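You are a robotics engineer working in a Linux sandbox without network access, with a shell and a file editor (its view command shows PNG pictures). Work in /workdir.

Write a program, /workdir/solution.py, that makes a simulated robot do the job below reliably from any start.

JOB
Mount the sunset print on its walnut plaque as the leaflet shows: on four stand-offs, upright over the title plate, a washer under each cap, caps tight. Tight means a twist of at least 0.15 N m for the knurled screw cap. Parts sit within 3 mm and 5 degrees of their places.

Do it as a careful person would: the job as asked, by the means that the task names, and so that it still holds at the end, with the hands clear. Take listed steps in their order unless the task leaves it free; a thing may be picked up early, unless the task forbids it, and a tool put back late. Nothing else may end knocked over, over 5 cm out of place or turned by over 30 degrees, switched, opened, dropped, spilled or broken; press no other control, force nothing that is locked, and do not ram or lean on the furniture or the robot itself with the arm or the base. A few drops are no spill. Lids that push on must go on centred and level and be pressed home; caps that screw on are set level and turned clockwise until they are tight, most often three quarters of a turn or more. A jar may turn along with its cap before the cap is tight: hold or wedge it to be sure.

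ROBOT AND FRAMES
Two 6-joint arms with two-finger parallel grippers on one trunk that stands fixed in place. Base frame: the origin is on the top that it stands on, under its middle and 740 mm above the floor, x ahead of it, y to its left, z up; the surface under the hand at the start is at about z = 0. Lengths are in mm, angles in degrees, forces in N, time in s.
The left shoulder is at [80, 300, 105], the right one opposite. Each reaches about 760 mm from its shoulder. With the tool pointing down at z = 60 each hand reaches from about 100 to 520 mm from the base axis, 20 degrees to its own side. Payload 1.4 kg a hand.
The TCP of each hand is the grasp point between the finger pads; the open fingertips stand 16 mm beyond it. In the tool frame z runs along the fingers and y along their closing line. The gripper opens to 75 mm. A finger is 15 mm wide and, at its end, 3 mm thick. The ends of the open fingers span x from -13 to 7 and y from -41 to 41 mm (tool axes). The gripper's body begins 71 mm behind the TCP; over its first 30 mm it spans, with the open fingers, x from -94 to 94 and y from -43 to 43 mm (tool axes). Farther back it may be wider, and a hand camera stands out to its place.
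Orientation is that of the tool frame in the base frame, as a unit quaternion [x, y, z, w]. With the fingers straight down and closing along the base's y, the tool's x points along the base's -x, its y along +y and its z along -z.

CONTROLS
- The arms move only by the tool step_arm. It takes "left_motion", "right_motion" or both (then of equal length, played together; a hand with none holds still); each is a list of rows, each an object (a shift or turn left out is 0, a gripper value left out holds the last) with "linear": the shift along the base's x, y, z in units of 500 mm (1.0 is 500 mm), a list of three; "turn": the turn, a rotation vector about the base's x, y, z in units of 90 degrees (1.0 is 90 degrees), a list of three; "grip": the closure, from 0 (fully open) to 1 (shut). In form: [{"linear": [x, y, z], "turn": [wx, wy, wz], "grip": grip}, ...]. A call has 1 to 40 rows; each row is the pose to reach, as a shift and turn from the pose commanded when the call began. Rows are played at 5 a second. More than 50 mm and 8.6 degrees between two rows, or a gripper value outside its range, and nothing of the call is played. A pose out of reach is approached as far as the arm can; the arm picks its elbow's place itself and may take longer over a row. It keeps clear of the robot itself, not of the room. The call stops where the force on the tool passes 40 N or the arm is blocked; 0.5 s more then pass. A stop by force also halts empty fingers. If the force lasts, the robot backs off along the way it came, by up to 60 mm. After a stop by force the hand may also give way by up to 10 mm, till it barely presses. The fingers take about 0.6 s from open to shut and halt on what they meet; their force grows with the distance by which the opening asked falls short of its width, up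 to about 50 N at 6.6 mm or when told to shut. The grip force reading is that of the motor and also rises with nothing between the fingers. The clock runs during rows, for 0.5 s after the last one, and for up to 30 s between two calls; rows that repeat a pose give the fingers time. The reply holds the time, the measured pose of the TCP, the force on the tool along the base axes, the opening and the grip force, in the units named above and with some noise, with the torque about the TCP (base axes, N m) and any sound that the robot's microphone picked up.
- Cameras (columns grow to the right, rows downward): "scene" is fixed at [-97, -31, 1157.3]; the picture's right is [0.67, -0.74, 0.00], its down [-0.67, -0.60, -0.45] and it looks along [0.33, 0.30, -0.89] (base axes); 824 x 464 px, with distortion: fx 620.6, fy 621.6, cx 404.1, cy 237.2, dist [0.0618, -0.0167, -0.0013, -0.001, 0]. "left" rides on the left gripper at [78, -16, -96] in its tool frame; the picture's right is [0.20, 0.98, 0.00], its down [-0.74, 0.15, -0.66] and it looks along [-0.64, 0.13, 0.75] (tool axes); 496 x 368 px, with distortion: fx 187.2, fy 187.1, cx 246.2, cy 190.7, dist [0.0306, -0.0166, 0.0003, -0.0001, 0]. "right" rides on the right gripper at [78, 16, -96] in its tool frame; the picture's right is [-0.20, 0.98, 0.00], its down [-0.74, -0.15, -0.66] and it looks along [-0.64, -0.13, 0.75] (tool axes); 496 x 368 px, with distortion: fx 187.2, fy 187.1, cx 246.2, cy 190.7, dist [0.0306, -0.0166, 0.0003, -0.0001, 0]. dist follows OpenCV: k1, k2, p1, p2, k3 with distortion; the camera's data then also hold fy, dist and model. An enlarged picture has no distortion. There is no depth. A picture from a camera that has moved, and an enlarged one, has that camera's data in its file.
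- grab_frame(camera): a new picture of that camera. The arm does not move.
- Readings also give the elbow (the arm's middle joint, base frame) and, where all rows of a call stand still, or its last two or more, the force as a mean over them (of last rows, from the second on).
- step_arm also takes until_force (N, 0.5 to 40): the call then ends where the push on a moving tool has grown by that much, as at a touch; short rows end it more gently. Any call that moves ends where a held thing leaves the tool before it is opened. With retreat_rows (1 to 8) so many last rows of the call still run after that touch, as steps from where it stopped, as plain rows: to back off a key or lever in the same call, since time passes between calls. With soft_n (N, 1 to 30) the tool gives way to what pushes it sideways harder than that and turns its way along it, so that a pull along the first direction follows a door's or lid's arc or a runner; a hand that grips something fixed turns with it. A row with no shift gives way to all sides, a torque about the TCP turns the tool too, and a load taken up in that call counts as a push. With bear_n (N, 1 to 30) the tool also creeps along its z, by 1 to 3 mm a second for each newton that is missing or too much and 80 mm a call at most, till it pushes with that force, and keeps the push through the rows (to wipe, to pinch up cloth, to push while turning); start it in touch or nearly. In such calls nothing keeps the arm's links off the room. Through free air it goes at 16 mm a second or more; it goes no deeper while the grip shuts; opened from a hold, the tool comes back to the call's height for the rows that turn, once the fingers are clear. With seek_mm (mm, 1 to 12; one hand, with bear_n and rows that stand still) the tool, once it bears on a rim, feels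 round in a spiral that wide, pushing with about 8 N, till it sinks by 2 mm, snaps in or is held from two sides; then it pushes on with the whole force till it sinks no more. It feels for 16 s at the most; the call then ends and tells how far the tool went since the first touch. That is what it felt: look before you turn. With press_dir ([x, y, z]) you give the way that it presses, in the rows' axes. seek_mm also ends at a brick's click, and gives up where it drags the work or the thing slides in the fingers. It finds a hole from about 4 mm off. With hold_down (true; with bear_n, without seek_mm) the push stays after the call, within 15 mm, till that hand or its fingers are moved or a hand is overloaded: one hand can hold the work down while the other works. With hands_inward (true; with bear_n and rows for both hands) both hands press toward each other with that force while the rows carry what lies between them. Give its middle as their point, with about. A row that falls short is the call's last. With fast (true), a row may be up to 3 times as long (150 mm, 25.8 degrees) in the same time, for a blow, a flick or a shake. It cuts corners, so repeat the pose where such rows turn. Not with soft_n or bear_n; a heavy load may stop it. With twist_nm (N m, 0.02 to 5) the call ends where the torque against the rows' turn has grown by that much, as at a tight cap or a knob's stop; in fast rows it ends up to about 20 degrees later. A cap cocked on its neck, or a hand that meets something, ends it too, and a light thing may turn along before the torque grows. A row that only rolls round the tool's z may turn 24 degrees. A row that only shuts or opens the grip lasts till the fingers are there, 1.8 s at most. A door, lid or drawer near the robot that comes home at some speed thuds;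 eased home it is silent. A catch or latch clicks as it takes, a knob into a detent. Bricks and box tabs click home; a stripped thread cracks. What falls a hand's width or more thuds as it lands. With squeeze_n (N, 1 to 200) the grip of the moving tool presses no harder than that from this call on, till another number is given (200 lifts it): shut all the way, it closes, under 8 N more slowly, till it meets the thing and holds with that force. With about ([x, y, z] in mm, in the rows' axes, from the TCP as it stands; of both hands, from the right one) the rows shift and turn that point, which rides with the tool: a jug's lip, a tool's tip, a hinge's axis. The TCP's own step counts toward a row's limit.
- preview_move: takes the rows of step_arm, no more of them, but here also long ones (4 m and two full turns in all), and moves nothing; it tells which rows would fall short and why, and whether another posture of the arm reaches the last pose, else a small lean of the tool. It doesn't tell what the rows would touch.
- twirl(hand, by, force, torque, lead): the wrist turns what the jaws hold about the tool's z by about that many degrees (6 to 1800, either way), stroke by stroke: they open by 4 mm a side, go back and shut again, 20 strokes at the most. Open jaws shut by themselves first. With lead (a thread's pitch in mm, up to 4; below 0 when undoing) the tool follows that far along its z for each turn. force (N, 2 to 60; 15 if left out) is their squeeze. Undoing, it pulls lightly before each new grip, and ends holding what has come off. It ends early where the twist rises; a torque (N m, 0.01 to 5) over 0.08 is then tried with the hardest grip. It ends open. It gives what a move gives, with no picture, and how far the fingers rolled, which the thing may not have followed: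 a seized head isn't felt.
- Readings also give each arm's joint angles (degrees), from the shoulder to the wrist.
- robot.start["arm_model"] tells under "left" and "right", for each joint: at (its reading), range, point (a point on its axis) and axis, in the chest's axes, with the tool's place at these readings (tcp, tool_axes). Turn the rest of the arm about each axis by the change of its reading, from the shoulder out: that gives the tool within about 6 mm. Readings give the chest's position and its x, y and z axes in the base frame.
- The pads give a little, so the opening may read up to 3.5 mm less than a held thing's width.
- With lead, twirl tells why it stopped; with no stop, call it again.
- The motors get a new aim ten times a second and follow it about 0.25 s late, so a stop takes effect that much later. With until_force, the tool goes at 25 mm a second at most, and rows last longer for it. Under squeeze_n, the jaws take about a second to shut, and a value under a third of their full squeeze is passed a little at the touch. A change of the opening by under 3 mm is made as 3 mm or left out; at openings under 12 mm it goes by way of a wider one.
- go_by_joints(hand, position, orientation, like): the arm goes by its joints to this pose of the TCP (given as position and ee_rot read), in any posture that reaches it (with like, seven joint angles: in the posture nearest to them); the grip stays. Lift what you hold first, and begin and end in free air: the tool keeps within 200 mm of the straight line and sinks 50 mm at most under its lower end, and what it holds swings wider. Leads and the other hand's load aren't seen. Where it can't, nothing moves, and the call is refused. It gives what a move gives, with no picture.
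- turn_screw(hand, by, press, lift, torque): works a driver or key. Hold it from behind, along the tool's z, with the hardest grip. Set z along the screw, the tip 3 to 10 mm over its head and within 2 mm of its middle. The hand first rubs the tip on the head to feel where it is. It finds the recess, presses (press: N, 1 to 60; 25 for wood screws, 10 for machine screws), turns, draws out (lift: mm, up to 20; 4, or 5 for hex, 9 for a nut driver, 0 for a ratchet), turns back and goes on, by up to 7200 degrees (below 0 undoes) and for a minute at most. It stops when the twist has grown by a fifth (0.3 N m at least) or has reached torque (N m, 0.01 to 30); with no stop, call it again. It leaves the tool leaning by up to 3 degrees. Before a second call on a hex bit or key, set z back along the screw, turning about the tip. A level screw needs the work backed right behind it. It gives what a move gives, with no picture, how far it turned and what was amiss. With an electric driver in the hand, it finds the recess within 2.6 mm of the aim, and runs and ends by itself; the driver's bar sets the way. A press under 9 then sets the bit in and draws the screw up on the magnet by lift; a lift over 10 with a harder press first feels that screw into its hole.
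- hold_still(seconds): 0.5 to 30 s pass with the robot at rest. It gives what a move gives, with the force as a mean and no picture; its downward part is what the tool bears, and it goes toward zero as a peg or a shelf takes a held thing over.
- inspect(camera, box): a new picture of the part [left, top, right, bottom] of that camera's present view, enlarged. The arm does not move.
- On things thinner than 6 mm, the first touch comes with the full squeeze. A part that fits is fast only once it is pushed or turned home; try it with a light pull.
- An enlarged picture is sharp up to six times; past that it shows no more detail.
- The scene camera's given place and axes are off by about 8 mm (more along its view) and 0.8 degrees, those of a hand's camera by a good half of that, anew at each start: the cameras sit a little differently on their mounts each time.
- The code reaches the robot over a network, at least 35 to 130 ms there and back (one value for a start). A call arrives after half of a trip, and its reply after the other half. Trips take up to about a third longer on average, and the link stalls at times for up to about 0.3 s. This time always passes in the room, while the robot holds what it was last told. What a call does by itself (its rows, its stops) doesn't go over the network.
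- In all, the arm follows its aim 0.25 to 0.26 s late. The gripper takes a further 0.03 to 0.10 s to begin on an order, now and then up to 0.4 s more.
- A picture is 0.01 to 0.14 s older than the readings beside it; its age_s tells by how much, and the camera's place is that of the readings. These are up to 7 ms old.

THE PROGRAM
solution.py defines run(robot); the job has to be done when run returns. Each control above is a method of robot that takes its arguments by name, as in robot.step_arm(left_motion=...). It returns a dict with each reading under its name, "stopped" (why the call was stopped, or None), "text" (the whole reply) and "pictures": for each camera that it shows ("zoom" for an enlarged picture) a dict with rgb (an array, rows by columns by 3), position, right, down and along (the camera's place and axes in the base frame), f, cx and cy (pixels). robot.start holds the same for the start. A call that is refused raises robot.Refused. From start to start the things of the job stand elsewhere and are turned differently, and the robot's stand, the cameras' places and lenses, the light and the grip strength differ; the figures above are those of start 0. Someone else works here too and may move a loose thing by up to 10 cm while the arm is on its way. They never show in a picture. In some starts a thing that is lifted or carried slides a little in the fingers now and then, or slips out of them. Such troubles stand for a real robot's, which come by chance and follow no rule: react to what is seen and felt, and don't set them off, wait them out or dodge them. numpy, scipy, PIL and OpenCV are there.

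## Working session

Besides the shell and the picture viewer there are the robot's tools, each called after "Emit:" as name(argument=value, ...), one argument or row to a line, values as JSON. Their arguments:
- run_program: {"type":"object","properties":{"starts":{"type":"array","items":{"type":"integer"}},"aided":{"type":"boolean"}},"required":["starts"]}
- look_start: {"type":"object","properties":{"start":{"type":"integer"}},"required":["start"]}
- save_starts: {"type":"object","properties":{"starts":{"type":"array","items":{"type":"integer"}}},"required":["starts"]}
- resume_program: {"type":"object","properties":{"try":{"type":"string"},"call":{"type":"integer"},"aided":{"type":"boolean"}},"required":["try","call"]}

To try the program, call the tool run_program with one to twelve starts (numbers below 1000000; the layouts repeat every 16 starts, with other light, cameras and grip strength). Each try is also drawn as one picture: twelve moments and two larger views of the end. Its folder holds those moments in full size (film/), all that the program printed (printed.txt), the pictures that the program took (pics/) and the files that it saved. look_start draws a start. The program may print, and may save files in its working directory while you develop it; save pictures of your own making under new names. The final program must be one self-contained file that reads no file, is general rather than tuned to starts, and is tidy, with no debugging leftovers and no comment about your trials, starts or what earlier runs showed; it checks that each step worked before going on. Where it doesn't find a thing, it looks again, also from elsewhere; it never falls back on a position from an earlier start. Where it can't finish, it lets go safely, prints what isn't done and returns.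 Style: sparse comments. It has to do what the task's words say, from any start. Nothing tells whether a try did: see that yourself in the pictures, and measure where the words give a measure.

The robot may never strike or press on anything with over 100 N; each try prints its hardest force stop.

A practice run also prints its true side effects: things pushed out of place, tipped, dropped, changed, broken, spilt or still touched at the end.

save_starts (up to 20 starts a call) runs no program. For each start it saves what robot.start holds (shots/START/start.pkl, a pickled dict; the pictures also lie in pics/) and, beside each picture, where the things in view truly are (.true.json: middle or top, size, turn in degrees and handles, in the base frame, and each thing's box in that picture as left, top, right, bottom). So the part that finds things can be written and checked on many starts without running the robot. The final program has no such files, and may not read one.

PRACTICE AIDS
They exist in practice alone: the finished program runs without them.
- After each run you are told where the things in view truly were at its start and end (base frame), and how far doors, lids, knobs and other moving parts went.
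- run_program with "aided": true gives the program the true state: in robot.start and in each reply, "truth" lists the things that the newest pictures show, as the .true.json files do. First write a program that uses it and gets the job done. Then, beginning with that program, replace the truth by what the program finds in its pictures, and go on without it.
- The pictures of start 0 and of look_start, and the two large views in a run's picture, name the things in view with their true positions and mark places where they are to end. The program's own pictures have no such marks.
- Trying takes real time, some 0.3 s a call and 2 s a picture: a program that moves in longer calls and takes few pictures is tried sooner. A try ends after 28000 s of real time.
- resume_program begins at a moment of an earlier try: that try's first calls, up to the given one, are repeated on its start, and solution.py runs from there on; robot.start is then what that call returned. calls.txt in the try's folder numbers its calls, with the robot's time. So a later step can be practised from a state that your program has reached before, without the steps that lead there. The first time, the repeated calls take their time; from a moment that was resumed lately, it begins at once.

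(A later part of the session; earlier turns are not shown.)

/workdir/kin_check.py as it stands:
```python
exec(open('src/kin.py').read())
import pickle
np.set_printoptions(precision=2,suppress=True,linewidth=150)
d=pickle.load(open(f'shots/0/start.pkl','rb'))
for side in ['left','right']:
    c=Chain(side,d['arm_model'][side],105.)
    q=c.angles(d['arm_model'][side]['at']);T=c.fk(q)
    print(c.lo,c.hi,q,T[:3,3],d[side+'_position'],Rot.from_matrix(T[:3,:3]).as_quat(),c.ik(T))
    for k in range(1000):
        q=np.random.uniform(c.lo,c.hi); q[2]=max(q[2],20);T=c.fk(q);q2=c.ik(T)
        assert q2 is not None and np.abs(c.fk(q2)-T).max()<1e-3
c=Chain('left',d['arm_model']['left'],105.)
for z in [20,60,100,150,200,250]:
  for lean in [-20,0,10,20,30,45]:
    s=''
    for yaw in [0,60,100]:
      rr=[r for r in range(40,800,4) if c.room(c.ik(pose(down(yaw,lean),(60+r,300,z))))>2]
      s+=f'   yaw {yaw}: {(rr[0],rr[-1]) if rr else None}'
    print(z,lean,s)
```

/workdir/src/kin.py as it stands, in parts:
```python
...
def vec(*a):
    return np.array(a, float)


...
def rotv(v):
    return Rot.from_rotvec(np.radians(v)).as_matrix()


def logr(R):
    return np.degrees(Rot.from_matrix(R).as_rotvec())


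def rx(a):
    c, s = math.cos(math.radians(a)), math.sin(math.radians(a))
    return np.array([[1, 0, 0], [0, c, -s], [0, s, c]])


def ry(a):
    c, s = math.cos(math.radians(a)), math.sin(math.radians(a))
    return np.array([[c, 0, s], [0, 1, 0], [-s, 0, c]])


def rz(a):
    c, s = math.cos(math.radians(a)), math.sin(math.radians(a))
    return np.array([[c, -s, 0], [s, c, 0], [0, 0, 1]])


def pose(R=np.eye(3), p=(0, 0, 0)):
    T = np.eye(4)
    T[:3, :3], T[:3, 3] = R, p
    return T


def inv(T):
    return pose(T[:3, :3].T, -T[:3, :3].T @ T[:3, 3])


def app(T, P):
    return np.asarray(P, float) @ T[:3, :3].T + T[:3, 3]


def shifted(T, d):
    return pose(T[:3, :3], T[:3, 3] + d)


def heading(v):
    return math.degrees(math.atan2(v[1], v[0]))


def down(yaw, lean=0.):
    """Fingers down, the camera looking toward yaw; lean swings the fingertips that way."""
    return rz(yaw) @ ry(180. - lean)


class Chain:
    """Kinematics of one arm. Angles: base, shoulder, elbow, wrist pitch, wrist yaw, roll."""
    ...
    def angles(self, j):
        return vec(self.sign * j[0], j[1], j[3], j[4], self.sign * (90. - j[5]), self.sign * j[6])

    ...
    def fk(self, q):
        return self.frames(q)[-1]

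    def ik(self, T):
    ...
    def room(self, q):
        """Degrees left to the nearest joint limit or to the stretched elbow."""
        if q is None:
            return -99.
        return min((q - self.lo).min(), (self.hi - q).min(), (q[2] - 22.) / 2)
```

```bash
cd /workdir; sed -i 's/q\[2\]=max(q\[2\],20);/q[2]=max(q[2],20);q[1]=np.random.uniform(0,60);q[2]=min(q[2],110);/' kin_check.py; python3 kin_check.py
```

```text
[-173.  -88.    2.  -88.  -88. -118.] [148. 118. 175.  88.  88. 118.] [-0.62 25.11 77.02 78.51 -0.86 -1.08] [397.44 293.02 111.47] [397.4, 293.0, 111.6] [-0.    1.   -0.01 -0.01] [-0.62 25.11 77.02 78.51 -0.86 -1.08]
[-148.  -88.    2.  -88.  -88. -118.] [173. 118. 175.  88.  88. 118.] [ 0.48 25.98 73.55 81.61  0.8   0.98] [ 398.4  -294.09  121.58] [398.1, -294.0, 121.7] [ 0.    1.    0.01 -0.01] [ 0.48 25.98 73.55 81.61  0.8   0.98]
20 -20    yaw 0: (40, 344)   yaw 60: (40, 416)   yaw 100: (40, 524)
20 0    yaw 0: (40, 460)   yaw 60: (40, 480)   yaw 100: (40, 512)
20 10    yaw 0: (40, 504)   yaw 60: (40, 504)   yaw 100: (40, 500)
20 20    yaw 0: (40, 548)   yaw 60: (40, 528)   yaw 100: (56, 488)
20 30    yaw 0: (60, 592)   yaw 60: (56, 548)   yaw 100: (188, 468)
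20 45    yaw 0: (132, 656)   yaw 60: (112, 576)   yaw 100: None
60 -20    yaw 0: (40, 300)   yaw 60: (40, 384)   yaw 100: (40, 504)
60 0    yaw 0: (40, 440)   yaw 60: (40, 460)   yaw 100: (40, 488)
60 10    yaw 0: (40, 488)   yaw 60: (40, 488)   yaw 100: (56, 476)
60 20    yaw 0: (40, 532)   yaw 60: (52, 512)   yaw 100: (76, 456)
60 30    yaw 0: (48, 580)   yaw 60: (76, 532)   yaw 100: (188, 432)
60 45    yaw 0: (108, 644)   yaw 60: (112, 564)   yaw 100: None
100 -20    yaw 0: (64, 224)   yaw 60: (72, 328)   yaw 100: (88, 476)
100 0    yaw 0: (44, 404)   yaw 60: (60, 424)   yaw 100: (88, 452)
100 10    yaw 0: (44, 468)   yaw 60: (60, 460)   yaw 100: (100, 436)
100 20    yaw 0: (44, 516)   yaw 60: (76, 488)   yaw 100: (124, 412)
100 30    yaw 0: (48, 560)   yaw 60: (96, 516)   yaw 100: (188, 372)
100 45    yaw 0: (88, 632)   yaw 60: (132, 548)   yaw 100: None
150 -20    yaw 0: None   yaw 60: None   yaw 100: (172, 412)
150 0    yaw 0: (124, 328)   yaw 60: (140, 348)   yaw 100: (168, 376)
150 10    yaw 0: (92, 420)   yaw 60: (120, 400)   yaw 100: (192, 340)
150 20    yaw 0: (72, 484)   yaw 60: (124, 444)   yaw 100: None
150 30    yaw 0: (60, 532)   yaw 60: (136, 480)   yaw 100: None
150 45    yaw 0: (88, 608)   yaw 60: (168, 520)   yaw 100: None
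200 -20    yaw 0: None   yaw 60: None   yaw 100: None
200 0    yaw 0: None   yaw 60: None   yaw 100: None
200 10    yaw 0: (184, 324)   yaw 60: None   yaw 100: None
200 20    yaw 0: (124, 436)   yaw 60: (220, 340)   yaw 100: None
200 30    yaw 0: (92, 496)   yaw 60: (204, 408)   yaw 100: None
200 45    yaw 0: (88, 576)   yaw 60: (212, 480)   yaw 100: None
250 -20    yaw 0: None   yaw 60: None   yaw 100: None
250 0    yaw 0: None   yaw 60: None   yaw 100: None
250 10    yaw 0: None   yaw 60: None   yaw 100: None
250 20    yaw 0: (240, 320)   yaw 60: None   yaw 100: None
250 30    yaw 0: (144, 448)   yaw 60: None   yaw 100: None
250 45    yaw 0: (88, 536)   yaw 60: (316, 380)   yaw 100: None
```

```bash
cd /workdir; cat > exp/base.py <<'E'
import pickle
np.set_printoptions(precision=2,suppress=True,linewidth=170)
class Log:
    def __init__(s,robot):
        s.r=robot; s.log=[]; s.start=robot.start; s.Refused=robot.Refused; s.tag=None
        s.log.append(dict(name='start',args={},out={k:v for k,v in robot.start.items() if k!='pictures'},tag=None))
    def __getattr__(s,n):
        def f(**k):
            o=getattr(s.r,n)(**k)
            e={a:b for a,b in o.items() if a!='pictures'}
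            e['pics']={c:{a:b for a,b in p.items() if a!='rgb'} for c,p in o['pictures'].items()}
            s.log.append(dict(name=n,args=k,out=e,tag=s.tag))
            return o
        return f
    def save(s): pickle.dump(s.log,open('log.pkl','wb'))
class XArm:
    def __init__(s,robot,side):
        s.r=robot;s.side=side;s.c=Chain(side,robot.start['arm_model'][side],105.);s.take(robot.start);s.cmd=s.T.copy()
    def take(s,o):
        s.o=o;s.T=pose(Rot.from_quat(o[s.side+'_ee_rot']).as_matrix(),o[s.side+'_position']);s.q=s.c.angles(o[s.side+'_joint angles'])
        s.F=np.array(o[s.side+'_wrist_force'])
    def play(s,Ts,grip=None,**k):
        for i in range(0,len(Ts),40):
            rows=[]
            for T in Ts[i:i+40]:
                r={'linear':((T[:3,3]-s.cmd[:3,3])/500).tolist(),'turn':(logr(T[:3,:3]@s.cmd[:3,:3].T)/90).tolist()}
                if grip is not None:r['grip']=grip
                rows.append(r)
            o=s.r.step_arm(**{s.side+'_motion':rows},**k);s.take(o);s.cmd=Ts[i:i+40][-1]
            if o['stopped'] or 'reach' in o['text']: print('STOP',o['stopped'],[l for l in o['text'].split('\n') if 'reach' in l])
        return o
    def line(s,T,mm=40,deg=7,**k):
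        d=T[:3,3]-s.cmd[:3,3];w=logr(T[:3,:3]@s.cmd[:3,:3].T)
        n=max(1,int(np.ceil(max(np.linalg.norm(d)/mm,np.linalg.norm(w)/deg))))
        return s.play([pose(rotv(w*i/n)@s.cmd[:3,:3],s.cmd[:3,3]+d*i/n) for i in range(1,n+1)],**k)
    def joint(s,T,**k):
        a=s.c.ik(s.cmd);b=s.c.ik(T);assert s.c.room(b)>0,(b,)
        n=1
        while True:
            Ts=[s.c.fk(a+(b-a)*i/n) for i in range(n+1)]
            if all(np.linalg.norm(x[:3,3]-y[:3,3])<42 and np.linalg.norm(logr(x[:3,:3]@y[:3,:3].T))<8 for x,y in zip(Ts,Ts[1:])):break
            n+=1
        return s.play(Ts[1:],**k)
    def err(s):
        return f"p {s.T[:3,3]} e {s.T[:3,3]-s.cmd[:3,3]} eq {s.q-s.c.ik(s.cmd)} F {s.F}"
def run(robot):
    r=Log(robot)
    try: main(r)
    finally: r.save()
E
cat > exp/e1.py <<'E'
def main(r):
    L=XArm(r,'left')
    L.line(L.cmd); print('null',L.err())
    L.joint(pose(down(-37),(319,104,110)));print(L.err())
    for ax in range(3):
        for sg in [1]*10+[-1]*14+[1]*4:
            d=np.zeros(3);d[ax]=sg
            L.line(shifted(L.cmd,d));print(ax,sg,L.err())
    r.hold_still(seconds=3); 
    L.take(r.hold_still(seconds=1));print('still',L.err())
    for ax in range(3):
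        for sg in [1]*6+[-1]*9+[1]*3:
            d=np.zeros(3);d[ax]=sg*.5
            L.line(pose(rotv(d)@L.cmd[:3,:3],L.cmd[:3,3]));print('rot',ax,sg,L.err(),logr(L.T[:3,:3]@L.cmd[:3,:3].T))
E
cat src/kin.py exp/base.py exp/e1.py > solution.py
```

```text
(no output)
```

Emit:
run_program(
  starts=[13],
)

```text
start 13: the program ran to its end; ended at 113 s after 142 calls; force stops 0; side effects: none; picture: runs/004_start13/film.png
truly, at the start (base frame, mm): walnut plaque middle [319.0, 104.0, 25.0], turned -87.0 degrees; sunset metal print middle [340.0, 356.0, 41.0], turned -97.0 degrees; stand-off barrel middle [493.0, 18.0, 10.0], turned -90.0 degrees; nylon washer middle [265.0, -112.0, 19.0], turned -180.0 degrees; stand-off barrel middle [452.0, 90.0, 10.0], turned -118.0 degrees; nylon washer middle [265.0, -164.0, 19.0], turned -180.0 degrees; stand-off barrel middle [455.0, -68.0, 10.0], turned 161.0 degrees; nylon washer middle [265.0, -216.0, 19.0], turned -180.0 degrees; stand-off barrel middle [80.0, -120.0, 10.0], turned -173.0 degrees; nylon washer middle [265.0, -268.0, 19.0], turned -180.0 degrees; knurled screw cap middle [366.0, -203.0, 14.0], turned 12.0 degrees; knurled screw cap middle [156.0, 130.0, 6.0], turned 43.0 degrees; knurled screw cap middle [460.0, -135.0, 6.0], turned -139.0 degrees; knurled screw cap middle [323.0, -326.0, 6.0], turned 83.0 degrees; hardware board middle [323.0, -190.0, 10.0], turned -90.0 degrees; window frame middle [463.0, -510.0, 14.0], turned -92.0 degrees
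truly, at the end (base frame, mm): walnut plaque middle [319.0, 104.0, 25.0], turned -87.0 degrees; sunset metal print middle [340.0, 356.0, 41.0], turned -97.0 degrees; stand-off barrel middle [493.0, 18.0, 10.0], turned -90.0 degrees; nylon washer middle [265.0, -112.0, 19.0], turned -180.0 degrees; stand-off barrel middle [452.0, 90.0, 10.0], turned -118.0 degrees; nylon washer middle [265.0, -164.0, 19.0], turned -180.0 degrees; stand-off barrel middle [455.0, -68.0, 10.0], turned 161.0 degrees; nylon washer middle [265.0, -216.0, 19.0], turned -180.0 degrees; stand-off barrel middle [80.0, -120.0, 10.0], turned -173.0 degrees; nylon washer middle [265.0, -268.0, 19.0], turned -180.0 degrees; knurled screw cap middle [366.0, -203.0, 14.0], turned 12.0 degrees; knurled screw cap middle [156.0, 130.0, 6.0], turned 43.0 degrees; knurled screw cap middle [460.0, -135.0, 6.0], turned -139.0 degrees; knurled screw cap middle [323.0, -326.0, 6.0], turned 83.0 degrees; hardware board middle [323.0, -190.0, 10.0], turned -90.0 degrees; window frame middle [463.0, -510.0, 14.0], turned -92.0 degrees
 0.93 -0.17  0.03  0.1   0.24] F [ 3.4 -0.6  1.5] [ 0.65  0.64 -0.08]
rot 1 1 p [320.2 105.  106. ] e [ 1.2  1.  -4. ] eq [ 0.    0.55  0.3  -0.35  0.4   0.1 ] F [ 0.3 -1.  -0.6] [ 0.65  0.14 -0.09]
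rot 2 1 p [320.1 104.8 106.1] e [ 1.1  0.8 -3.9] eq [-0.06  0.55  0.2  -0.25  0.4   0.54] F [-0.5 -0.1 -0.9] [ 0.65  0.15 -0.59]
rot 2 1 p [320.4 105.2 106.1] e [ 1.4  1.2 -3.9] eq [-0.02  0.55  0.2  -0.25  0.4   0.88] F [ 0.5  1.  -0.5] [ 0.65  0.15 -0.94]
rot 2 1 p [320.3 104.9 106.1] e [ 1.3  0.9 -3.9] eq [-0.08  0.55  0.2  -0.25  0.4   0.82] F [-0.5  0.2 -1.5] [ 0.65  0.15 -0.75]
rot 2 1 p [320.4 105.  106.2] e [ 1.4  1.  -3.8] eq [-0.04  0.55  0.19 -0.24  0.4   0.96] F [-0.4  0.3 -0.2] [ 0.54  0.19 -1.11]
rot 2 1 p [320.3 104.8 106.2] e [ 1.3  0.8 -3.8] eq [-0.1   0.55  0.19 -0.24  0.4   1.  ] F [ 0.2  0.2 -0.4] [ 0.65  0.16 -1.14]
rot 2 1 p [320.1 104.5 106.2] e [ 1.1  0.5 -3.8] eq [-0.15  0.56  0.18 -0.34  0.4   0.95] F [ 1.9 -1.6 -0.4] [ 0.51  0.09 -1.02]
rot 2 -1 p [319.8 104.4 106.2] e [ 0.8  0.4 -3.8] eq [-0.1   0.55  0.19 -0.34  0.4   0.4 ] F [ 1.2 -1.1 -0.5] [ 0.51  0.08 -0.52]
rot 2 -1 p [319.6 104.2 106.2] e [ 0.6  0.2 -3.8] eq [-0.14  0.55  0.19 -0.34  0.4  -0.04] F [ 1.1 -0.7 -0.1] [ 0.51  0.08 -0.17]
rot 2 -1 p [319.7 104.3 106.2] e [ 0.7  0.3 -3.8] eq [-0.08  0.55  0.3  -0.35  0.4  -0.38] F [ 1.  -1.5  0. ] [0.51 0.08 0.33]
rot 2 -1 p [319.3 103.9 106.3] e [ 0.3 -0.1 -3.7] eq [-0.12  0.55  0.2  -0.35  0.4  -0.82] F [ 0.1  0.1 -0.9] [0.51 0.08 0.72]
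rot 2 -1 p [319.6 104.2 106.3] e [ 0.6  0.2 -3.7] eq [ 0.04  0.55  0.2  -0.35  0.4  -1.06] F [ 1.6 -0.5 -0.9] [0.51 0.07 1.12]
rot 2 -1 p [319.4 104.  106.4] e [ 0.4  0.  -3.6] eq [ 0.    0.55  0.2  -0.35  0.4  -1.  ] F [ 1.   0.9 -1.6] [0.51 0.07 1.  ]
rot 2 -1 p [319.7 104.4 106.3] e [ 0.7  0.4 -3.7] eq [ 0.06  0.55  0.3  -0.35  0.4  -0.84] F [ 1.3 -0.5 -0.1] [0.51 0.07 0.88]
rot 2 -1 p [319.8 104.5 106.4] e [ 0.8  0.5 -3.6] eq [ 0.12  0.55  0.2  -0.35  0.4  -0.88] F [ 0.2 -0.1 -0.8] [0.51 0.07 1.02]
rot 2 -1 p [319.9 104.6 106.5] e [ 0.9  0.6 -3.5] eq [ 0.18  0.55  0.2  -0.35  0.4  -1.12] F [ 0.6 -0.8  0.5] [0.51 0.07 1.3 ]
rot 2 1 p [319.9 104.6 106.5] e [ 0.9  0.6 -3.5] eq [ 0.12  0.55  0.2  -0.35  0.4  -0.68] F [-0.1 -1.3  0.3] [0.51 0.07 0.8 ]
rot 2 1 p [320.  104.7 106.5] e [ 1.   0.7 -3.5] eq [ 0.06  0.55  0.2  -0.35  0.4  -0.24] F [1.4 0.5 0. ] [0.51 0.07 0.3 ]
rot 2 1 p [320.  104.8 106.5] e [ 1.   0.8 -3.5] eq [ 0.    0.45  0.2  -0.35  0.3   0.1 ] F [ 0.2 -0.5  0.3] [ 0.51  0.07 -0.09]
```

```bash
cd /workdir; cat $(ls -d runs/* | tail -1)/printed.txt
```

```text
null p [395.  293.  119.6] e [ 0.  -0.3  0. ] eq [-0.03  0.03 -0.06  0.03  0.    0.  ] F [0.3 0.4 0.1]
p [318.8 103.9 106.4] e [-0.2 -0.1 -3.6] eq [ 0.3   1.35 -0.9   0.95 -0.8   0.7 ] F [ 3.5 -3.4  1.1]
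0 1 p [319.  103.6 106.5] e [-1.  -0.4 -3.5] eq [ 0.01  1.16 -0.54  0.68 -0.3   0.51] F [ 1.4 -1.6  1.4]
0 1 p [319.2 103.8 106.5] e [-1.8 -0.2 -3.5] eq [-0.08  0.97 -0.38  0.71 -0.3   0.42] F [1.6 0.  0.9]
0 1 p [319.5 104.2 106.7] e [-2.5  0.2 -3.3] eq [-0.18  0.78 -0.12  0.64 -0.3   0.32] F [ 1.4 -1.  -0.4]
0 1 p [319.7 104.3 106.7] e [-3.3  0.3 -3.3] eq [-0.17  0.6   0.14  0.56 -0.3   0.23] F [ 0.9 -1.2 -1. ]
0 1 p [320.  104.5 106.8] e [-4.   0.5 -3.2] eq [-0.26  0.51  0.3   0.49 -0.3   0.14] F [-1.  -0.1 -1.6]
0 1 p [320.  104.2 106.7] e [-5.   0.2 -3.3] eq [-0.35  0.32  0.57  0.41 -0.3   0.05] F [ 0.2  0.4 -1.2]
0 1 p [320.1 104.2 106.8] e [-5.9  0.2 -3.2] eq [-0.34  0.13  0.84  0.43 -0.3  -0.04] F [-2.1  0.1 -1. ]
0 1 p [320.3 104.2 106.9] e [-6.7  0.2 -3.1] eq [-0.43 -0.06  1.    0.36 -0.3  -0.13] F [-2.3  1.7 -1.4]
0 1 p [320.4 104.2 106.9] e [-7.6  0.2 -3.1] eq [-0.52 -0.25  1.27  0.28 -0.3  -0.22] F [-2.7  1.7 -2.7]
0 1 p [321.2 103.8 107.9] e [-7.8 -0.2 -2.1] eq [-0.61 -0.34  1.24  0.2  -0.3  -0.31] F [-2.9  1.8 -2.3]
0 -1 p [321.5 103.7 108.2] e [-6.5 -0.3 -1.8] eq [-0.52 -0.25  0.87  0.28 -0.3  -0.22] F [-2.   1.5 -2.8]
0 -1 p [321.5 103.7 108.2] e [-5.5 -0.3 -1.8] eq [-0.43 -0.06  0.6   0.36 -0.3  -0.13] F [-1.9  0.7 -1.8]
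0 -1 p [321.5 103.7 108.3] e [-4.5 -0.3 -1.7] eq [-0.34  0.13  0.34  0.43 -0.3  -0.04] F [-2.4  1.4 -1.7]
0 -1 p [321.5 103.6 108.3] e [-3.5 -0.4 -1.7] eq [-0.25  0.32  0.17  0.51 -0.3   0.05] F [-0.9  0.4 -1. ]
0 -1 p [321.4 103.6 108.3] e [-2.6 -0.4 -1.7] eq [-0.16  0.51 -0.1   0.49 -0.3   0.14] F [0.1 0.2 0.2]
0 -1 p [321.2 103.5 108.3] e [-1.8 -0.5 -1.7] eq [-0.07  0.6  -0.36  0.56 -0.3   0.23] F [-0.2 -0.4 -0.3]
0 -1 p [320.8 103.1 108.3] e [-1.2 -0.9 -1.7] eq [-0.18  0.78 -0.52  0.64 -0.3   0.32] F [1.7 0.  0.3]
0 -1 p [320.7 103.1 108.2] e [-0.3 -0.9 -1.8] eq [-0.08  0.97 -0.78  0.71 -0.3   0.42] F [ 2.2 -2.6  0.2]
0 -1 p [320.5 102.9 108.2] e [ 0.5 -1.1 -1.8] eq [ 0.01  1.16 -1.04  0.78 -0.3   0.51] F [ 2.4 -1.4  0.5]
0 -1 p [320.3 102.9 108.2] e [ 1.3 -1.1 -1.8] eq [ 0.1   1.25 -1.2   0.75 -0.3   0.6 ] F [ 2.5 -0.1  1.5]
0 -1 p [319.5 103.2 107.1] e [ 1.5 -0.8 -2.9] eq [ 0.2   1.43 -1.15  0.82 -0.3   0.6 ] F [ 4.3 -2.1  1.6]
0 -1 p [318.8 104.  106. ] e [ 1.8  0.  -4. ] eq [ 0.29  1.62 -1.11  0.79 -0.3   0.69] F [ 4.  -1.9  0.6]
0 -1 p [317.6 104.6 105.8] e [ 1.6  0.6 -4.2] eq [ 0.39  1.6  -0.96  0.76 -0.3   0.79] F [ 3.9 -2.2  1.4]
0 -1 p [317.1 105.1 106.1] e [ 2.1  1.1 -3.9] eq [ 0.48  1.48 -0.92  0.73 -0.3   0.78] F [ 3.8 -2.5  1.7]
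0 1 p [317.1 105.  106.2] e [ 1.1  1.  -3.8] eq [ 0.29  1.3  -0.66  0.66 -0.3   0.69] F [ 4.3 -1.6  0.8]
0 1 p [317.1 104.9 106.3] e [ 0.1  0.9 -3.7] eq [ 0.19  1.12 -0.41  0.59 -0.3   0.59] F [ 2. -2.  1.]
0 1 p [317.3 105.1 106.3] e [-0.7  1.1 -3.7] eq [ 0.2   0.93 -0.25  0.52 -0.3   0.5 ] F [ 2.7 -1.3 -0.2]
0 1 p [317.5 105.2 106.3] e [-1.5  1.2 -3.7] eq [ 0.1   0.85  0.    0.55 -0.3   0.4 ] F [ 0.8 -1.2 -0.3]
1 1 p [317.5 105.2 106.4] e [-1.5  0.2 -3.6] eq [-0.02  0.99 -0.19  0.61 -0.3   0.28] F [ 0.6 -0.3  0.4]
1 1 p [317.8 105.7 106.2] e [-1.2 -0.3 -3.8] eq [-0.05  1.03 -0.38  0.56 -0.3   0.15] F [ 0.7 -1.4  0.6]
1 1 p [318.1 106.1 106.2] e [-0.9 -0.9 -3.8] eq [-0.07  1.16 -0.58  0.61 -0.3   0.03] F [ 2.  -2.7  0.6]
1 1 p [318.  106.2 106.1] e [-1.  -1.8 -3.9] eq [-0.2   1.3  -0.67  0.66 -0.3  -0.1 ] F [ 4.3 -3.4  1.8]
1 1 p [317.6 106.7 105.6] e [-1.4 -2.3 -4.4] eq [-0.32  1.44 -0.76  0.72 -0.3  -0.22] F [ 3.7 -2.9  1.7]
1 1 p [317.1 107.1 106.3] e [-1.9 -2.9 -3.7] eq [-0.35  1.38 -0.74  0.77 -0.3  -0.35] F [ 2.9 -2.6  2.1]
1 1 p [316.  108.  105.2] e [-3.  -3.  -4.8] eq [-0.47  1.31 -0.43  0.62 -0.3  -0.47] F [ 3.3 -4.2  1.7]
1 1 p [316.6 108.7 105.4] e [-2.4 -3.3 -4.6] eq [-0.5   1.45 -0.62  0.67 -0.3  -0.6 ] F [ 2.5 -2.8  1. ]
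1 1 p [316.9 108.9 105.8] e [-2.1 -4.1 -4.2] eq [-0.53  1.39 -0.8   0.62 -0.3  -0.73] F [ 3.5 -3.8  0.9]
1 1 p [315.8 109.5 105.8] e [-3.2 -4.5 -4.2] eq [-0.66  1.32 -0.69  0.66 -0.3  -0.86] F [ 1.5 -3.3  1.5]
1 -1 p [316.  109.7 105.9] e [-3.  -3.3 -4.1] eq [-0.53  1.19 -0.5   0.62 -0.3  -0.73] F [ 2.6 -1.8  0.8]
1 -1 p [315.9 109.8 105.9] e [-3.1 -2.2 -4.1] eq [-0.4   1.05 -0.32  0.57 -0.3  -0.6 ] F [ 2.8 -2.1  0.9]
1 -1 p [315.9 109.7 106. ] e [-3.1 -1.3 -4. ] eq [-0.27  0.91 -0.13  0.52 -0.3  -0.47] F [ 1.4 -0.8 -0.3]
1 -1 p [315.8 109.6 106. ] e [-3.2 -0.4 -4. ] eq [-0.15  0.78  0.06  0.47 -0.3  -0.35] F [ 0.5 -1.6 -0.1]
1 -1 p [315.6 109.2 106.1] e [-3.4  0.2 -3.9] eq [-0.12  0.64  0.24  0.42 -0.3  -0.22] F [ 0.6 -0.6 -0.4]
1 -1 p [315.6 109.1 106.2] e [-3.4  1.1 -3.8] eq [ 0.    0.5   0.33  0.46 -0.3  -0.1 ] F [ 0.7  0.1 -0.4]
1 -1 p [315.7 108.8 106.5] e [-3.3  1.8 -3.5] eq [ 0.03  0.36  0.52  0.41 -0.3   0.03] F [-0.1  1.2 -1.1]
1 -1 p [315.4 108.4 106.5] e [-3.6  2.4 -3.5] eq [ 0.05  0.23  0.72  0.36 -0.3   0.15] F [-0.3  1.8 -0.7]
1 -1 p [315.4 108.1 106.7] e [-3.6  3.1 -3.3] eq [ 0.18  0.09  0.81  0.31 -0.3   0.28] F [-0.5  2.  -1.9]
1 -1 p [315.4 108.  106.8] e [-3.6  4.  -3.2] eq [ 0.3  -0.05  1.    0.25 -0.3   0.4 ] F [-0.9  1.6 -2.1]
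1 -1 p [315.5 107.8 107. ] e [-3.5  4.8 -3. ] eq [ 0.43 -0.2   1.2   0.2  -0.3   0.53] F [-2.   2.5 -2.2]
1 -1 p [316.4 106.9 107.8] e [-2.6  4.9 -2.2] eq [ 0.45 -0.24  1.09  0.14 -0.3   0.55] F [-1.9  3.  -1.5]
1 -1 p [316.5 105.9 108.6] e [-2.5  4.9 -1.4] eq [ 0.47 -0.38  1.09  0.09 -0.3   0.67] F [-2.5  2.6 -1.2]
1 -1 p [316.3 105.5 108.8] e [-2.7  5.5 -1.2] eq [ 0.5  -0.52  1.19  0.03 -0.3   0.8 ] F [-2.9  2.5 -2.9]
1 1 p [316.4 105.5 108.8] e [-2.6  4.5 -1.2] eq [ 0.37 -0.38  0.99  0.09 -0.3   0.67] F [-2.4  2.9 -1.9]
1 1 p [316.4 105.5 108.8] e [-2.6  3.5 -1.2] eq [ 0.35 -0.24  0.79  0.14 -0.3   0.55] F [-2.3  1.6 -0.9]
1 1 p [316.6 105.6 108.8] e [-2.4  2.6 -1.2] eq [ 0.23 -0.1   0.6   0.2  -0.3   0.43] F [-0.4  1.9 -1.5]
1 1 p [316.6 105.6 108.8] e [-2.4  1.6 -1.2] eq [ 0.1  -0.05  0.4   0.25 -0.3   0.3 ] F [-1.7  0.3 -0.1]
2 1 p [316.6 105.6 108.9] e [-2.4  1.6 -2.1] eq [ 0.1   0.04  0.63  0.03 -0.3   0.3 ] F [-0.9  1.4 -1.6]
2 1 p [316.6 105.6 109. ] e [-2.4  1.6 -3. ] eq [ 0.1   0.04  0.86 -0.2  -0.3   0.3 ] F [-1.6  1.1 -1. ]
2 1 p [316.7 105.5 109.1] e [-2.3  1.5 -3.9] eq [ 0.1   0.04  0.99 -0.43 -0.3   0.3 ] F [-1.1  1.3 -1.7]
2 1 p [316.7 105.5 109.2] e [-2.3  1.5 -4.8] eq [ 0.1   0.04  1.22 -0.56 -0.3   0.3 ] F [-4.1  1.7 -1.7]
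2 1 p [317.5 105.4 109.9] e [-1.5  1.4 -5.1] eq [ 0.1   0.04  1.25 -0.79 -0.3   0.3 ] F [-2.1  1.9 -3.5]
2 1 p [317.6 105.1 110.7] e [-1.4  1.1 -5.3] eq [ 0.1   0.03  1.29 -0.82 -0.3   0.3 ] F [-2.8  2.9 -2.3]
2 1 p [318.1 105.1 112.4] e [-0.9  1.1 -4.6] eq [ 0.2   0.02  1.12 -0.84 -0.3   0.3 ] F [-2.3  2.  -1.5]
2 1 p [317.9 105.2 113.3] e [-1.1  1.2 -4.7] eq [ 0.2   0.02  1.16 -0.77 -0.3   0.3 ] F [-1.7  1.4 -1.9]
2 1 p [317.8 104.6 114.9] e [-1.2  0.6 -4.1] eq [ 0.1   0.01  0.99 -0.7  -0.3   0.3 ] F [-1.6  2.8 -2.7]
2 1 p [318.  105.  115.9] e [-1.   1.  -4.1] eq [ 0.1   0.    1.03 -0.64 -0.3   0.3 ] F [-3.   2.2 -1.7]
2 -1 p [317.9 105.  115.9] e [-1.1  1.  -3.1] eq [ 0.1   0.01  0.79 -0.4  -0.3   0.3 ] F [-2.   1.5 -0.5]
2 -1 p [318.  105.  115.9] e [-1.   1.  -2.1] eq [ 0.1   0.02  0.56 -0.17 -0.3   0.3 ] F [-2.2  1.1 -0.9]
2 -1 p [318.  105.  115.9] e [-1.   1.  -1.1] eq [ 0.1   0.02  0.32  0.06 -0.3   0.3 ] F [ 0.3 -0.8  0.2]
2 -1 p [317.9 104.9 115.8] e [-1.1  0.9 -0.2] eq [ 0.1   0.03  0.09  0.28 -0.3   0.3 ] F [ 1.1 -0.9  0.4]
2 -1 p [317.8 104.7 115.9] e [-1.2  0.7  0.9] eq [ 0.1   0.04 -0.15  0.51 -0.3   0.3 ] F [-0.4  1.1  0.1]
2 -1 p [317.9 104.9 115.8] e [-1.1  0.9  1.8] eq [ 0.1   0.04 -0.38  0.74 -0.3   0.3 ] F [-0.1  0.3 -0.3]
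2 -1 p [318.4 104.6 115.6] e [-0.6  0.6  2.6] eq [ 0.1   0.04 -0.61  0.77 -0.3   0.3 ] F [ 1.  -1.2  1. ]
2 -1 p [318.9 103.8 115.3] e [-0.1 -0.2  3.3] eq [ 0.1   0.04 -0.74  0.7  -0.3   0.3 ] F [ 2.4 -1.1  2.1]
2 -1 p [319.3 103.8 115. ] e [ 0.3 -0.2  4. ] eq [ 0.1   0.04 -0.97  0.83 -0.3   0.3 ] F [ 2.5 -1.6  1.7]
2 -1 p [319.4 103.4 114.4] e [ 0.4 -0.6  4.4] eq [ 0.1   0.05 -1.    0.85 -0.3   0.3 ] F [ 2.2 -1.5  1.2]
2 -1 p [319.  104.  112.9] e [0.  0.  3.9] eq [ 0.1  -0.06 -0.82  0.88 -0.3   0.3 ] F [ 2.5 -1.7  1.3]
2 -1 p [319.5 103.9 111.9] e [ 0.5 -0.1  3.9] eq [ 0.1  -0.06 -0.85  0.81 -0.3   0.3 ] F [ 1.9 -1.7  2. ]
2 -1 p [319.7 103.7 111.8] e [ 0.7 -0.3  4.8] eq [ 0.1  -0.06 -1.07  0.93 -0.3   0.3 ] F [ 1.5 -1.6  1. ]
2 -1 p [319.9 103.2 111.2] e [ 0.9 -0.8  5.2] eq [ 0.1  -0.06 -1.19  0.96 -0.3   0.3 ] F [ 2.2 -1.2  1.8]
2 1 p [319.8 103.2 111.2] e [ 0.8 -0.8  4.2] eq [ 0.1  -0.06 -0.97  0.73 -0.3   0.3 ] F [ 1.9 -1.6  1.1]
2 1 p [319.8 103.4 111.1] e [ 0.8 -0.6  3.1] eq [ 0.1  -0.06 -0.75  0.51 -0.3   0.3 ] F [ 1.7 -0.1  1.1]
2 1 p [319.6 103.2 111.1] e [ 0.6 -0.8  2.1] eq [ 0.   -0.06 -0.52  0.28 -0.3   0.3 ] F [-0.1 -0.3  1.4]
2 1 p [319.7 103.4 111.1] e [ 0.7 -0.6  1.1] eq [ 0.1  -0.05 -0.3   0.05 -0.3   0.3 ] F [0.5 0.  0.6]
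still p [319.6 103.3 111.1] e [ 0.6 -0.7  1.1] eq [ 0.    0.05 -0.3   0.05 -0.3   0.3 ] F [ 0.4 -0.3 -0.5]
rot 0 1 p [319.7 103.5 111.2] e [ 0.7 -0.5  1.2] eq [ 0.18 -0.25 -0.04 -0.21 -0.5   0.48] F [-2.   0.9  0.3] [-0.79 -0.14 -0.31]
rot 0 1 p [320.2 103.8 111.2] e [ 1.2 -0.2  1.2] eq [ 0.36 -0.55  0.31 -0.57 -0.59  0.66] F [-3.3  2.5 -1. ] [-0.96 -0.25 -0.34]
rot 0 1 p [320.5 105.  111.4] e [1.5 1.  1.4] eq [ 0.44 -0.85  0.67 -0.84 -0.49  0.55] F [-1.2  2.3 -1.9] [-0.96 -0.54 -0.09]
rot 0 1 p [319.1 106.2 111.8] e [0.1 2.2 1.8] eq [ 0.61 -1.05  1.03 -0.71 -0.78  0.73] F [-3.3  3.  -1.3] [-1.09 -0.18 -0.09]
rot 0 1 p [318.6 106.4 111.3] e [-0.4  2.4  1.3] eq [ 0.49 -1.05  1.09 -0.67 -0.57  0.81] F [-3.4  3.7 -1.7] [-0.83 -0.07 -0.34]
rot 0 1 p [318.8 106.7 110.6] e [-0.2  2.7  0.6] eq [ 0.66 -1.06  1.15 -0.74 -0.66  0.7 ] F [-3.4  3.2 -2. ] [-0.97 -0.07 -0.09]
rot 0 -1 p [318.6 106.5 110.5] e [-0.4  2.5  0.5] eq [ 0.39 -0.75  0.79 -0.37 -0.27  0.51] F [-1.5  2.1 -1.2] [-0.47 -0.07 -0.09]
rot 0 -1 p [318.5 106.3 110.4] e [-0.5  2.3  0.4] eq [ 0.21 -0.45  0.53 -0.11  0.02  0.33] F [-1.3  1.   0. ] [ 0.07  0.04 -0.09]
rot 0 -1 p [318.6 106.4 110.4] e [-0.4  2.4  0.4] eq [ 0.14 -0.15  0.17  0.26  0.31  0.15] F [-0.3  1.2  0.4] [0.46 0.07 0.02]
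rot 0 -1 p [319.1 106.5 110.2] e [0.1 2.5 0.2] eq [ 0.06  0.15 -0.19  0.53  0.61 -0.04] F [ 1.4 -1.1  1.5] [ 0.81 -0.    0.02]
rot 0 -1 p [319.6 106.5 110.1] e [0.6 2.5 0.1] eq [-0.12  0.45 -0.54  0.79  1.   -0.22] F [ 0.4 -1.   0.3] [ 1.17 -0.07  0.02]
rot 0 -1 p [319.2 104.8 110. ] e [ 0.2  0.8 -0. ] eq [-0.2   0.75 -0.9   0.95  0.8  -0.4 ] F [ 1.1 -1.6  1.5] [1.12 0.11 0.17]
rot 0 -1 p [318.3 103.5 109.9] e [-0.7 -0.5 -0.1] eq [-0.38  1.04 -1.25  1.31  0.5  -0.58] F [ 0.8 -2.9  1.4] [1.04 0.54 0.27]
rot 0 -1 p [319.  102.7 108.9] e [ 0.  -1.3 -1.1] eq [-0.46  1.33 -1.31  1.17  0.8  -0.75] F [ 2.2 -3.6  1.8] [1.51 0.44 0.16]
rot 0 -1 p [318.4 103.1 105.4] e [-0.6 -0.9 -4.6] eq [-0.54  1.52 -0.86  0.83  0.9  -0.93] F [ 3.2 -4.3  1.8] [1.65 0.8  0.37]
rot 0 1 p [318.7 102.8 105.4] e [-0.3 -1.2 -4.6] eq [-0.36  1.33 -0.61  0.47  0.4  -0.55] F [ 1.8 -1.8  0.6] [1.   0.73 0.27]
rot 0 1 p [318.8 102.9 105.4] e [-0.2 -1.1 -4.6] eq [-0.18  0.94 -0.15  0.11  0.1  -0.38] F [ 1.2 -2.3  0.2] [0.61 0.69 0.16]
rot 0 1 p [318.6 102.8 105.6] e [-0.4 -1.2 -4.4] eq [ 0.    0.75  0.1  -0.15 -0.3  -0.3 ] F [-0.8 -0.3 -0.7] [0.11 0.69 0.17]
rot 1 1 p [318.7 102.8 105.7] e [-0.3 -1.2 -4.3] eq [-0.13  0.35  0.47 -0.63  0.1  -0.43] F [-1.3  0.7 -1.3] [0.18 0.04 0.17]
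rot 1 1 p [318.2 103.  105.8] e [-0.8 -1.  -4.2] eq [-0.37 -0.04  0.94 -1.01  0.3  -0.57] F [-0.7  0.5 -1.5] [ 0.15 -0.2   0.17]
rot 1 1 p [317.2 104.1 106.3] e [-1.8  0.1 -3.7] eq [-0.4  -0.33  1.32 -0.99  0.6  -0.61] F [-2.5  1.  -1.7] [ 0.51 -0.34  0.27]
rot 1 1 p [317.5 104.  109.4] e [-1.5  0.  -0.6] eq [-0.53 -0.73  1.09 -0.77  0.89 -0.75] F [-3.9  2.2 -2.1] [ 0.51 -0.84  0.16]
rot 1 1 p [315.7 104.2 109.9] e [-3.3  0.2 -0.1] eq [-0.46 -1.02  1.46 -0.85  0.58 -0.89] F [-4.4  3.  -2.5] [ 0.26 -0.65  0.38]
rot 1 1 p [316.4 103.7 110.7] e [-2.6 -0.3  0.7] eq [-0.59 -1.12  1.24 -0.83  0.68 -0.73] F [-5.3  2.  -2. ] [ 0.19 -1.01  0.13]
rot 1 -1 p [316.2 103.8 110.7] e [-2.8 -0.2  0.7] eq [-0.46 -0.72  0.86 -0.35  0.38 -0.59] F [-3.   0.9 -2. ] [ 0.22 -0.4   0.16]
rot 1 -1 p [316.4 103.9 110.6] e [-2.6 -0.1  0.6] eq [-0.33 -0.43  0.39  0.03  0.09 -0.45] F [-0.7  0.1 -0.8] [ 0.19 -0.01  0.16]
rot 1 -1 p [316.5 103.9 110.5] e [-2.5 -0.1  0.5] eq [-0.2  -0.03  0.02  0.41 -0.1  -0.31] F [ 0.4 -0.7 -0.1] [0.15 0.39 0.13]
rot 1 -1 p [317.3 103.5 110.4] e [-1.7 -0.5  0.4] eq [-0.07  0.36 -0.36  0.69 -0.4  -0.17] F [ 1.  -1.6  1.1] [0.08 0.67 0.17]
rot 1 -1 p [317.3 103.2 110.4] e [-1.7 -0.8  0.4] eq [-0.03  0.65 -0.83  1.07 -0.5  -0.03] F [ 1.7 -0.9  0.4] [0.15 1.02 0.02]
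rot 1 -1 p [318.5 102.6 109.5] e [-0.5 -1.4 -0.5] eq [ 0.    1.05 -1.1   1.05 -0.5   0.1 ] F [ 2.9 -2.4  2.2] [ 0.11  1.05 -0.09]
rot 1 -1 p [319.3 103.3 107.5] e [ 0.3 -0.7 -2.5] eq [ 0.14  1.33 -1.07  1.03 -0.4   0.24] F [ 4.1 -2.8  1.8] [ 0.51  1.3  -0.09]
rot 1 -1 p [319.7 103.3 106.5] e [ 0.7 -0.7 -3.5] eq [ 0.28  1.72 -1.33  1.11 -0.61  0.37] F [ 3.5 -3.2  1.6] [ 0.44  1.58 -0.08]
rot 1 -1 p [320.4 104.3 105.8] e [ 1.4  0.3 -4.2] eq [ 0.42  1.81 -1.3   1.08 -0.41  0.51] F [ 4.8 -1.9  1.2] [ 0.62  1.54 -0.08]
rot 1 1 p [319.9 104.6 105.5] e [ 0.9  0.6 -4.5] eq [ 0.28  1.32 -0.63  0.51 -0.21  0.37] F [ 2.8 -1.1  1.8] [ 0.65  1.14 -0.19]
rot 1 1 p [319.9 104.7 105.5] e [ 0.9  0.7 -4.5] eq [ 0.14  0.93 -0.17  0.03  0.1   0.24] F [ 3.4 -0.6  1.5] [ 0.65  0.64 -0.08]
rot 1 1 p [320.2 105.  106. ] e [ 1.2  1.  -4. ] eq [ 0.    0.55  0.3  -0.35  0.4   0.1 ] F [ 0.3 -1.  -0.6] [ 0.65  0.14 -0.09]
rot 2 1 p [320.1 104.8 106.1] e [ 1.1  0.8 -3.9] eq [-0.06  0.55  0.2  -0.25  0.4   0.54] F [-0.5 -0.1 -0.9] [ 0.65  0.15 -0.59]
rot 2 1 p [320.4 105.2 106.1] e [ 1.4  1.2 -3.9] eq [-0.02  0.55  0.2  -0.25  0.4   0.88] F [ 0.5  1.  -0.5] [ 0.65  0.15 -0.94]
rot 2 1 p [320.3 104.9 106.1] e [ 1.3  0.9 -3.9] eq [-0.08  0.55  0.2  -0.25  0.4   0.82] F [-0.5  0.2 -1.5] [ 0.65  0.15 -0.75]
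rot 2 1 p [320.4 105.  106.2] e [ 1.4  1.  -3.8] eq [-0.04  0.55  0.19 -0.24  0.4   0.96] F [-0.4  0.3 -0.2] [ 0.54  0.19 -1.11]
rot 2 1 p [320.3 104.8 106.2] e [ 1.3  0.8 -3.8] eq [-0.1   0.55  0.19 -0.24  0.4   1.  ] F [ 0.2  0.2 -0.4] [ 0.65  0.16 -1.14]
rot 2 1 p [320.1 104.5 106.2] e [ 1.1  0.5 -3.8] eq [-0.15  0.56  0.18 -0.34  0.4   0.95] F [ 1.9 -1.6 -0.4] [ 0.51  0.09 -1.02]
rot 2 -1 p [319.8 104.4 106.2] e [ 0.8  0.4 -3.8] eq [-0.1   0.55  0.19 -0.34  0.4   0.4 ] F [ 1.2 -1.1 -0.5] [ 0.51  0.08 -0.52]
rot 2 -1 p [319.6 104.2 106.2] e [ 0.6  0.2 -3.8] eq [-0.14  0.55  0.19 -0.34  0.4  -0.04] F [ 1.1 -0.7 -0.1] [ 0.51  0.08 -0.17]
rot 2 -1 p [319.7 104.3 106.2] e [ 0.7  0.3 -3.8] eq [-0.08  0.55  0.3  -0.35  0.4  -0.38] F [ 1.  -1.5  0. ] [0.51 0.08 0.33]
rot 2 -1 p [319.3 103.9 106.3] e [ 0.3 -0.1 -3.7] eq [-0.12  0.55  0.2  -0.35  0.4  -0.82] F [ 0.1  0.1 -0.9] [0.51 0.08 0.72]
rot 2 -1 p [319.6 104.2 106.3] e [ 0.6  0.2 -3.7] eq [ 0.04  0.55  0.2  -0.35  0.4  -1.06] F [ 1.6 -0.5 -0.9] [0.51 0.07 1.12]
rot 2 -1 p [319.4 104.  106.4] e [ 0.4  0.  -3.6] eq [ 0.    0.55  0.2  -0.35  0.4  -1.  ] F [ 1.   0.9 -1.6] [0.51 0.07 1.  ]
rot 2 -1 p [319.7 104.4 106.3] e [ 0.7  0.4 -3.7] eq [ 0.06  0.55  0.3  -0.35  0.4  -0.84] F [ 1.3 -0.5 -0.1] [0.51 0.07 0.88]
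rot 2 -1 p [319.8 104.5 106.4] e [ 0.8  0.5 -3.6] eq [ 0.12  0.55  0.2  -0.35  0.4  -0.88] F [ 0.2 -0.1 -0.8] [0.51 0.07 1.02]
rot 2 -1 p [319.9 104.6 106.5] e [ 0.9  0.6 -3.5] eq [ 0.18  0.55  0.2  -0.35  0.4  -1.12] F [ 0.6 -0.8  0.5] [0.51 0.07 1.3 ]
rot 2 1 p [319.9 104.6 106.5] e [ 0.9  0.6 -3.5] eq [ 0.12  0.55  0.2  -0.35  0.4  -0.68] F [-0.1 -1.3  0.3] [0.51 0.07 0.8 ]
rot 2 1 p [320.  104.7 106.5] e [ 1.   0.7 -3.5] eq [ 0.06  0.55  0.2  -0.35  0.4  -0.24] F [1.4 0.5 0. ] [0.51 0.07 0.3 ]
rot 2 1 p [320.  104.8 106.5] e [ 1.   0.8 -3.5] eq [ 0.    0.45  0.2  -0.35  0.3   0.1 ] F [ 0.2 -0.5  0.3] [ 0.51  0.07 -0.09]
```

```bash
cd /workdir; cat > src/cam.py <<'E'


class View:
    """A picture with its camera. T takes camera coordinates to the base frame."""

    def __init__(self, pic):
        self.rgb = pic['rgb']
        self.h, self.w = self.rgb.shape[:2]
        u, _, v = np.linalg.svd(np.c_[pic['right'], pic['down'], pic['along']])
        self.T = pose(u @ v, pic['position'])
        self.f = vec(pic['f'], pic.get('fy', pic['f']))
        self.c = vec(pic['cx'], pic['cy'])
        self.dist = np.asarray(pic.get('dist', np.zeros(5)), float)

    def bend(self, n):
        k1, k2, p1, p2, k3 = self.dist
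        x, y = n[..., 0], n[..., 1]
        r2 = np.minimum(x * x + y * y, 3.2)
        k = 1 + r2 * (k1 + r2 * (k2 + r2 * k3))
        return np.stack([x * k + 2 * p1 * x * y + p2 * (r2 + 2 * x * x),
                         y * k + p1 * (r2 + 2 * y * y) + 2 * p2 * x * y], -1)

    def pix(self, C):
        """Pixels of points given in camera coordinates."""
        n = C[..., :2] / np.maximum(C[..., 2:], 1.)
        return (self.bend(n) if self.dist.any() else n) * self.f + self.c

    def ray(self, px):
        d = (np.asarray(px, float) - self.c) / self.f
        n = d.copy()
        for _ in range(6 if self.dist.any() else 0):
            n += d - self.bend(n)
        return np.concatenate([n, np.ones_like(n[..., :1])], -1)

    def project(self, P):
        return self.pix(app(inv(self.T), P))

    def on_plane(self, px, z):
        d = self.ray(px) @ self.T[:3, :3].T
        return self.T[:3, 3] + d * ((z - self.T[2, 3]) / d[..., 2:])

    def inside(self, px, margin=0):
        return (px[..., 0] >= margin) & (px[..., 0] <= self.w - 1 - margin) & \
               (px[..., 1] >= margin) & (px[..., 1] <= self.h - 1 - margin)
E
cat > exp/e2.py <<'E'
def zoom(r,cam,c,z,name=None,W=496,H=368):
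    w,h=W/z/2,H/z/2
    x=np.clip(c[0],w,W-w);y=np.clip(c[1],h,H-h)
    o=r.inspect(camera=cam,box=[float(x-w),float(y-h),float(x+w),float(y+h)])
    if name: cv2.imwrite(name+'.png',o['pictures']['zoom']['rgb'][:,:,::-1])
    return View(o['pictures']['zoom'])
def main(r):
    L=XArm(r,'left');R=XArm(r,'right')
    S=View(r.start['pictures']['scene'])
    rng=np.random.default_rng(0)
    n=0
    while n<30:
        yaw=-37+rng.uniform(-100,100);lean=rng.uniform(-25,25)
        Rm=down(yaw,lean)@ry(0)@rx(rng.uniform(-12,12))
        z=rng.uniform(85,150)
        T=pose(Rm,(319+rng.uniform(-30,30),104+rng.uniform(-30,30),z))
        T[:3,3]+=rz(yaw)@vec(40,0,0)
        if L.c.room(L.c.ik(T))<4 or T[0,3]>390: continue
        n+=1;r.tag=('pose',n)
        L.joint(T);L.take(r.hold_still(seconds=.5));r.grab_frame(camera='left')
    r.tag='close'
    Tp=pose(rz(-87),(319,104,0))
    for k,(sx,sy) in enumerate([(1,1),(-1,1),(-1,-1),(1,-1)]):
        p=app(Tp,(sx*88,10+sy*50,51))
        L.joint(pose(down(heading(p-L.c.base)),p+vec(0,0,70)))
        L.line(shifted(L.cmd,(0,0,-35)))
        v=View(r.grab_frame(camera='left')['pictures']['left'])
        zoom(r,'left',v.project(p-vec(0,0,15)),3,f'stud{k}')
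        L.line(shifted(L.cmd,(0,0,35)))
    for nm,p in [('barrel',vec(452,90,19)),('cap',vec(156,130,12))]:
        L.joint(pose(down(heading(p-L.c.base)),p+vec(0,0,90)))
        L.line(shifted(L.cmd,(0,0,-65)))
        v=View(r.grab_frame(camera='left')['pictures']['left'])
        zoom(r,'left',v.project(p-vec(0,0,5)),4,nm)
        L.line(shifted(L.cmd,(0,0,65)))
    p=vec(265,-216,20)
    R.joint(pose(down(heading(p-R.c.base)),p+vec(0,0,90)))
    R.line(shifted(R.cmd,(0,0,-65)))
    v=View(r.grab_frame(camera='right')['pictures']['right'])
    zoom(r,'right',v.project(p-vec(0,0,5)),4,'washer')
    R.line(shifted(R.cmd,(0,0,65)))
    R.joint(pose(down(0,50),(300,-150,90)))
    v=View(r.grab_frame(camera='right')['pictures']['right'])
    L.joint(pose(down(0,0),(300,250,130)))
    L.joint(pose(down(-60,90)@rz(90),(330,20,150)))
    r.grab_frame(camera='scene');r.grab_frame(camera='left')
    zoom(r,'scene',S.project(app(L.T,(0,0,-80))),3,'griph',824,464)
    R.joint(pose(down(60,70),(300,-120,170)))
    r.grab_frame(camera='right')
    L.line(L.cmd,grip=1);L.line(L.cmd)
    r.grab_frame(camera='left');r.grab_frame(camera='right')
    zoom(r,'scene',S.project(app(L.T,(0,0,-80))),3,'griph2',824,464)
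E
cat src/kin.py src/cam.py exp/base.py exp/e2.py > solution.py
cat > last.sh <<'E'
#!/bin/bash
ls -d /workdir/runs/* | tail -${1:-1}
E
chmod +x last.sh
```

```text
(no output)
```

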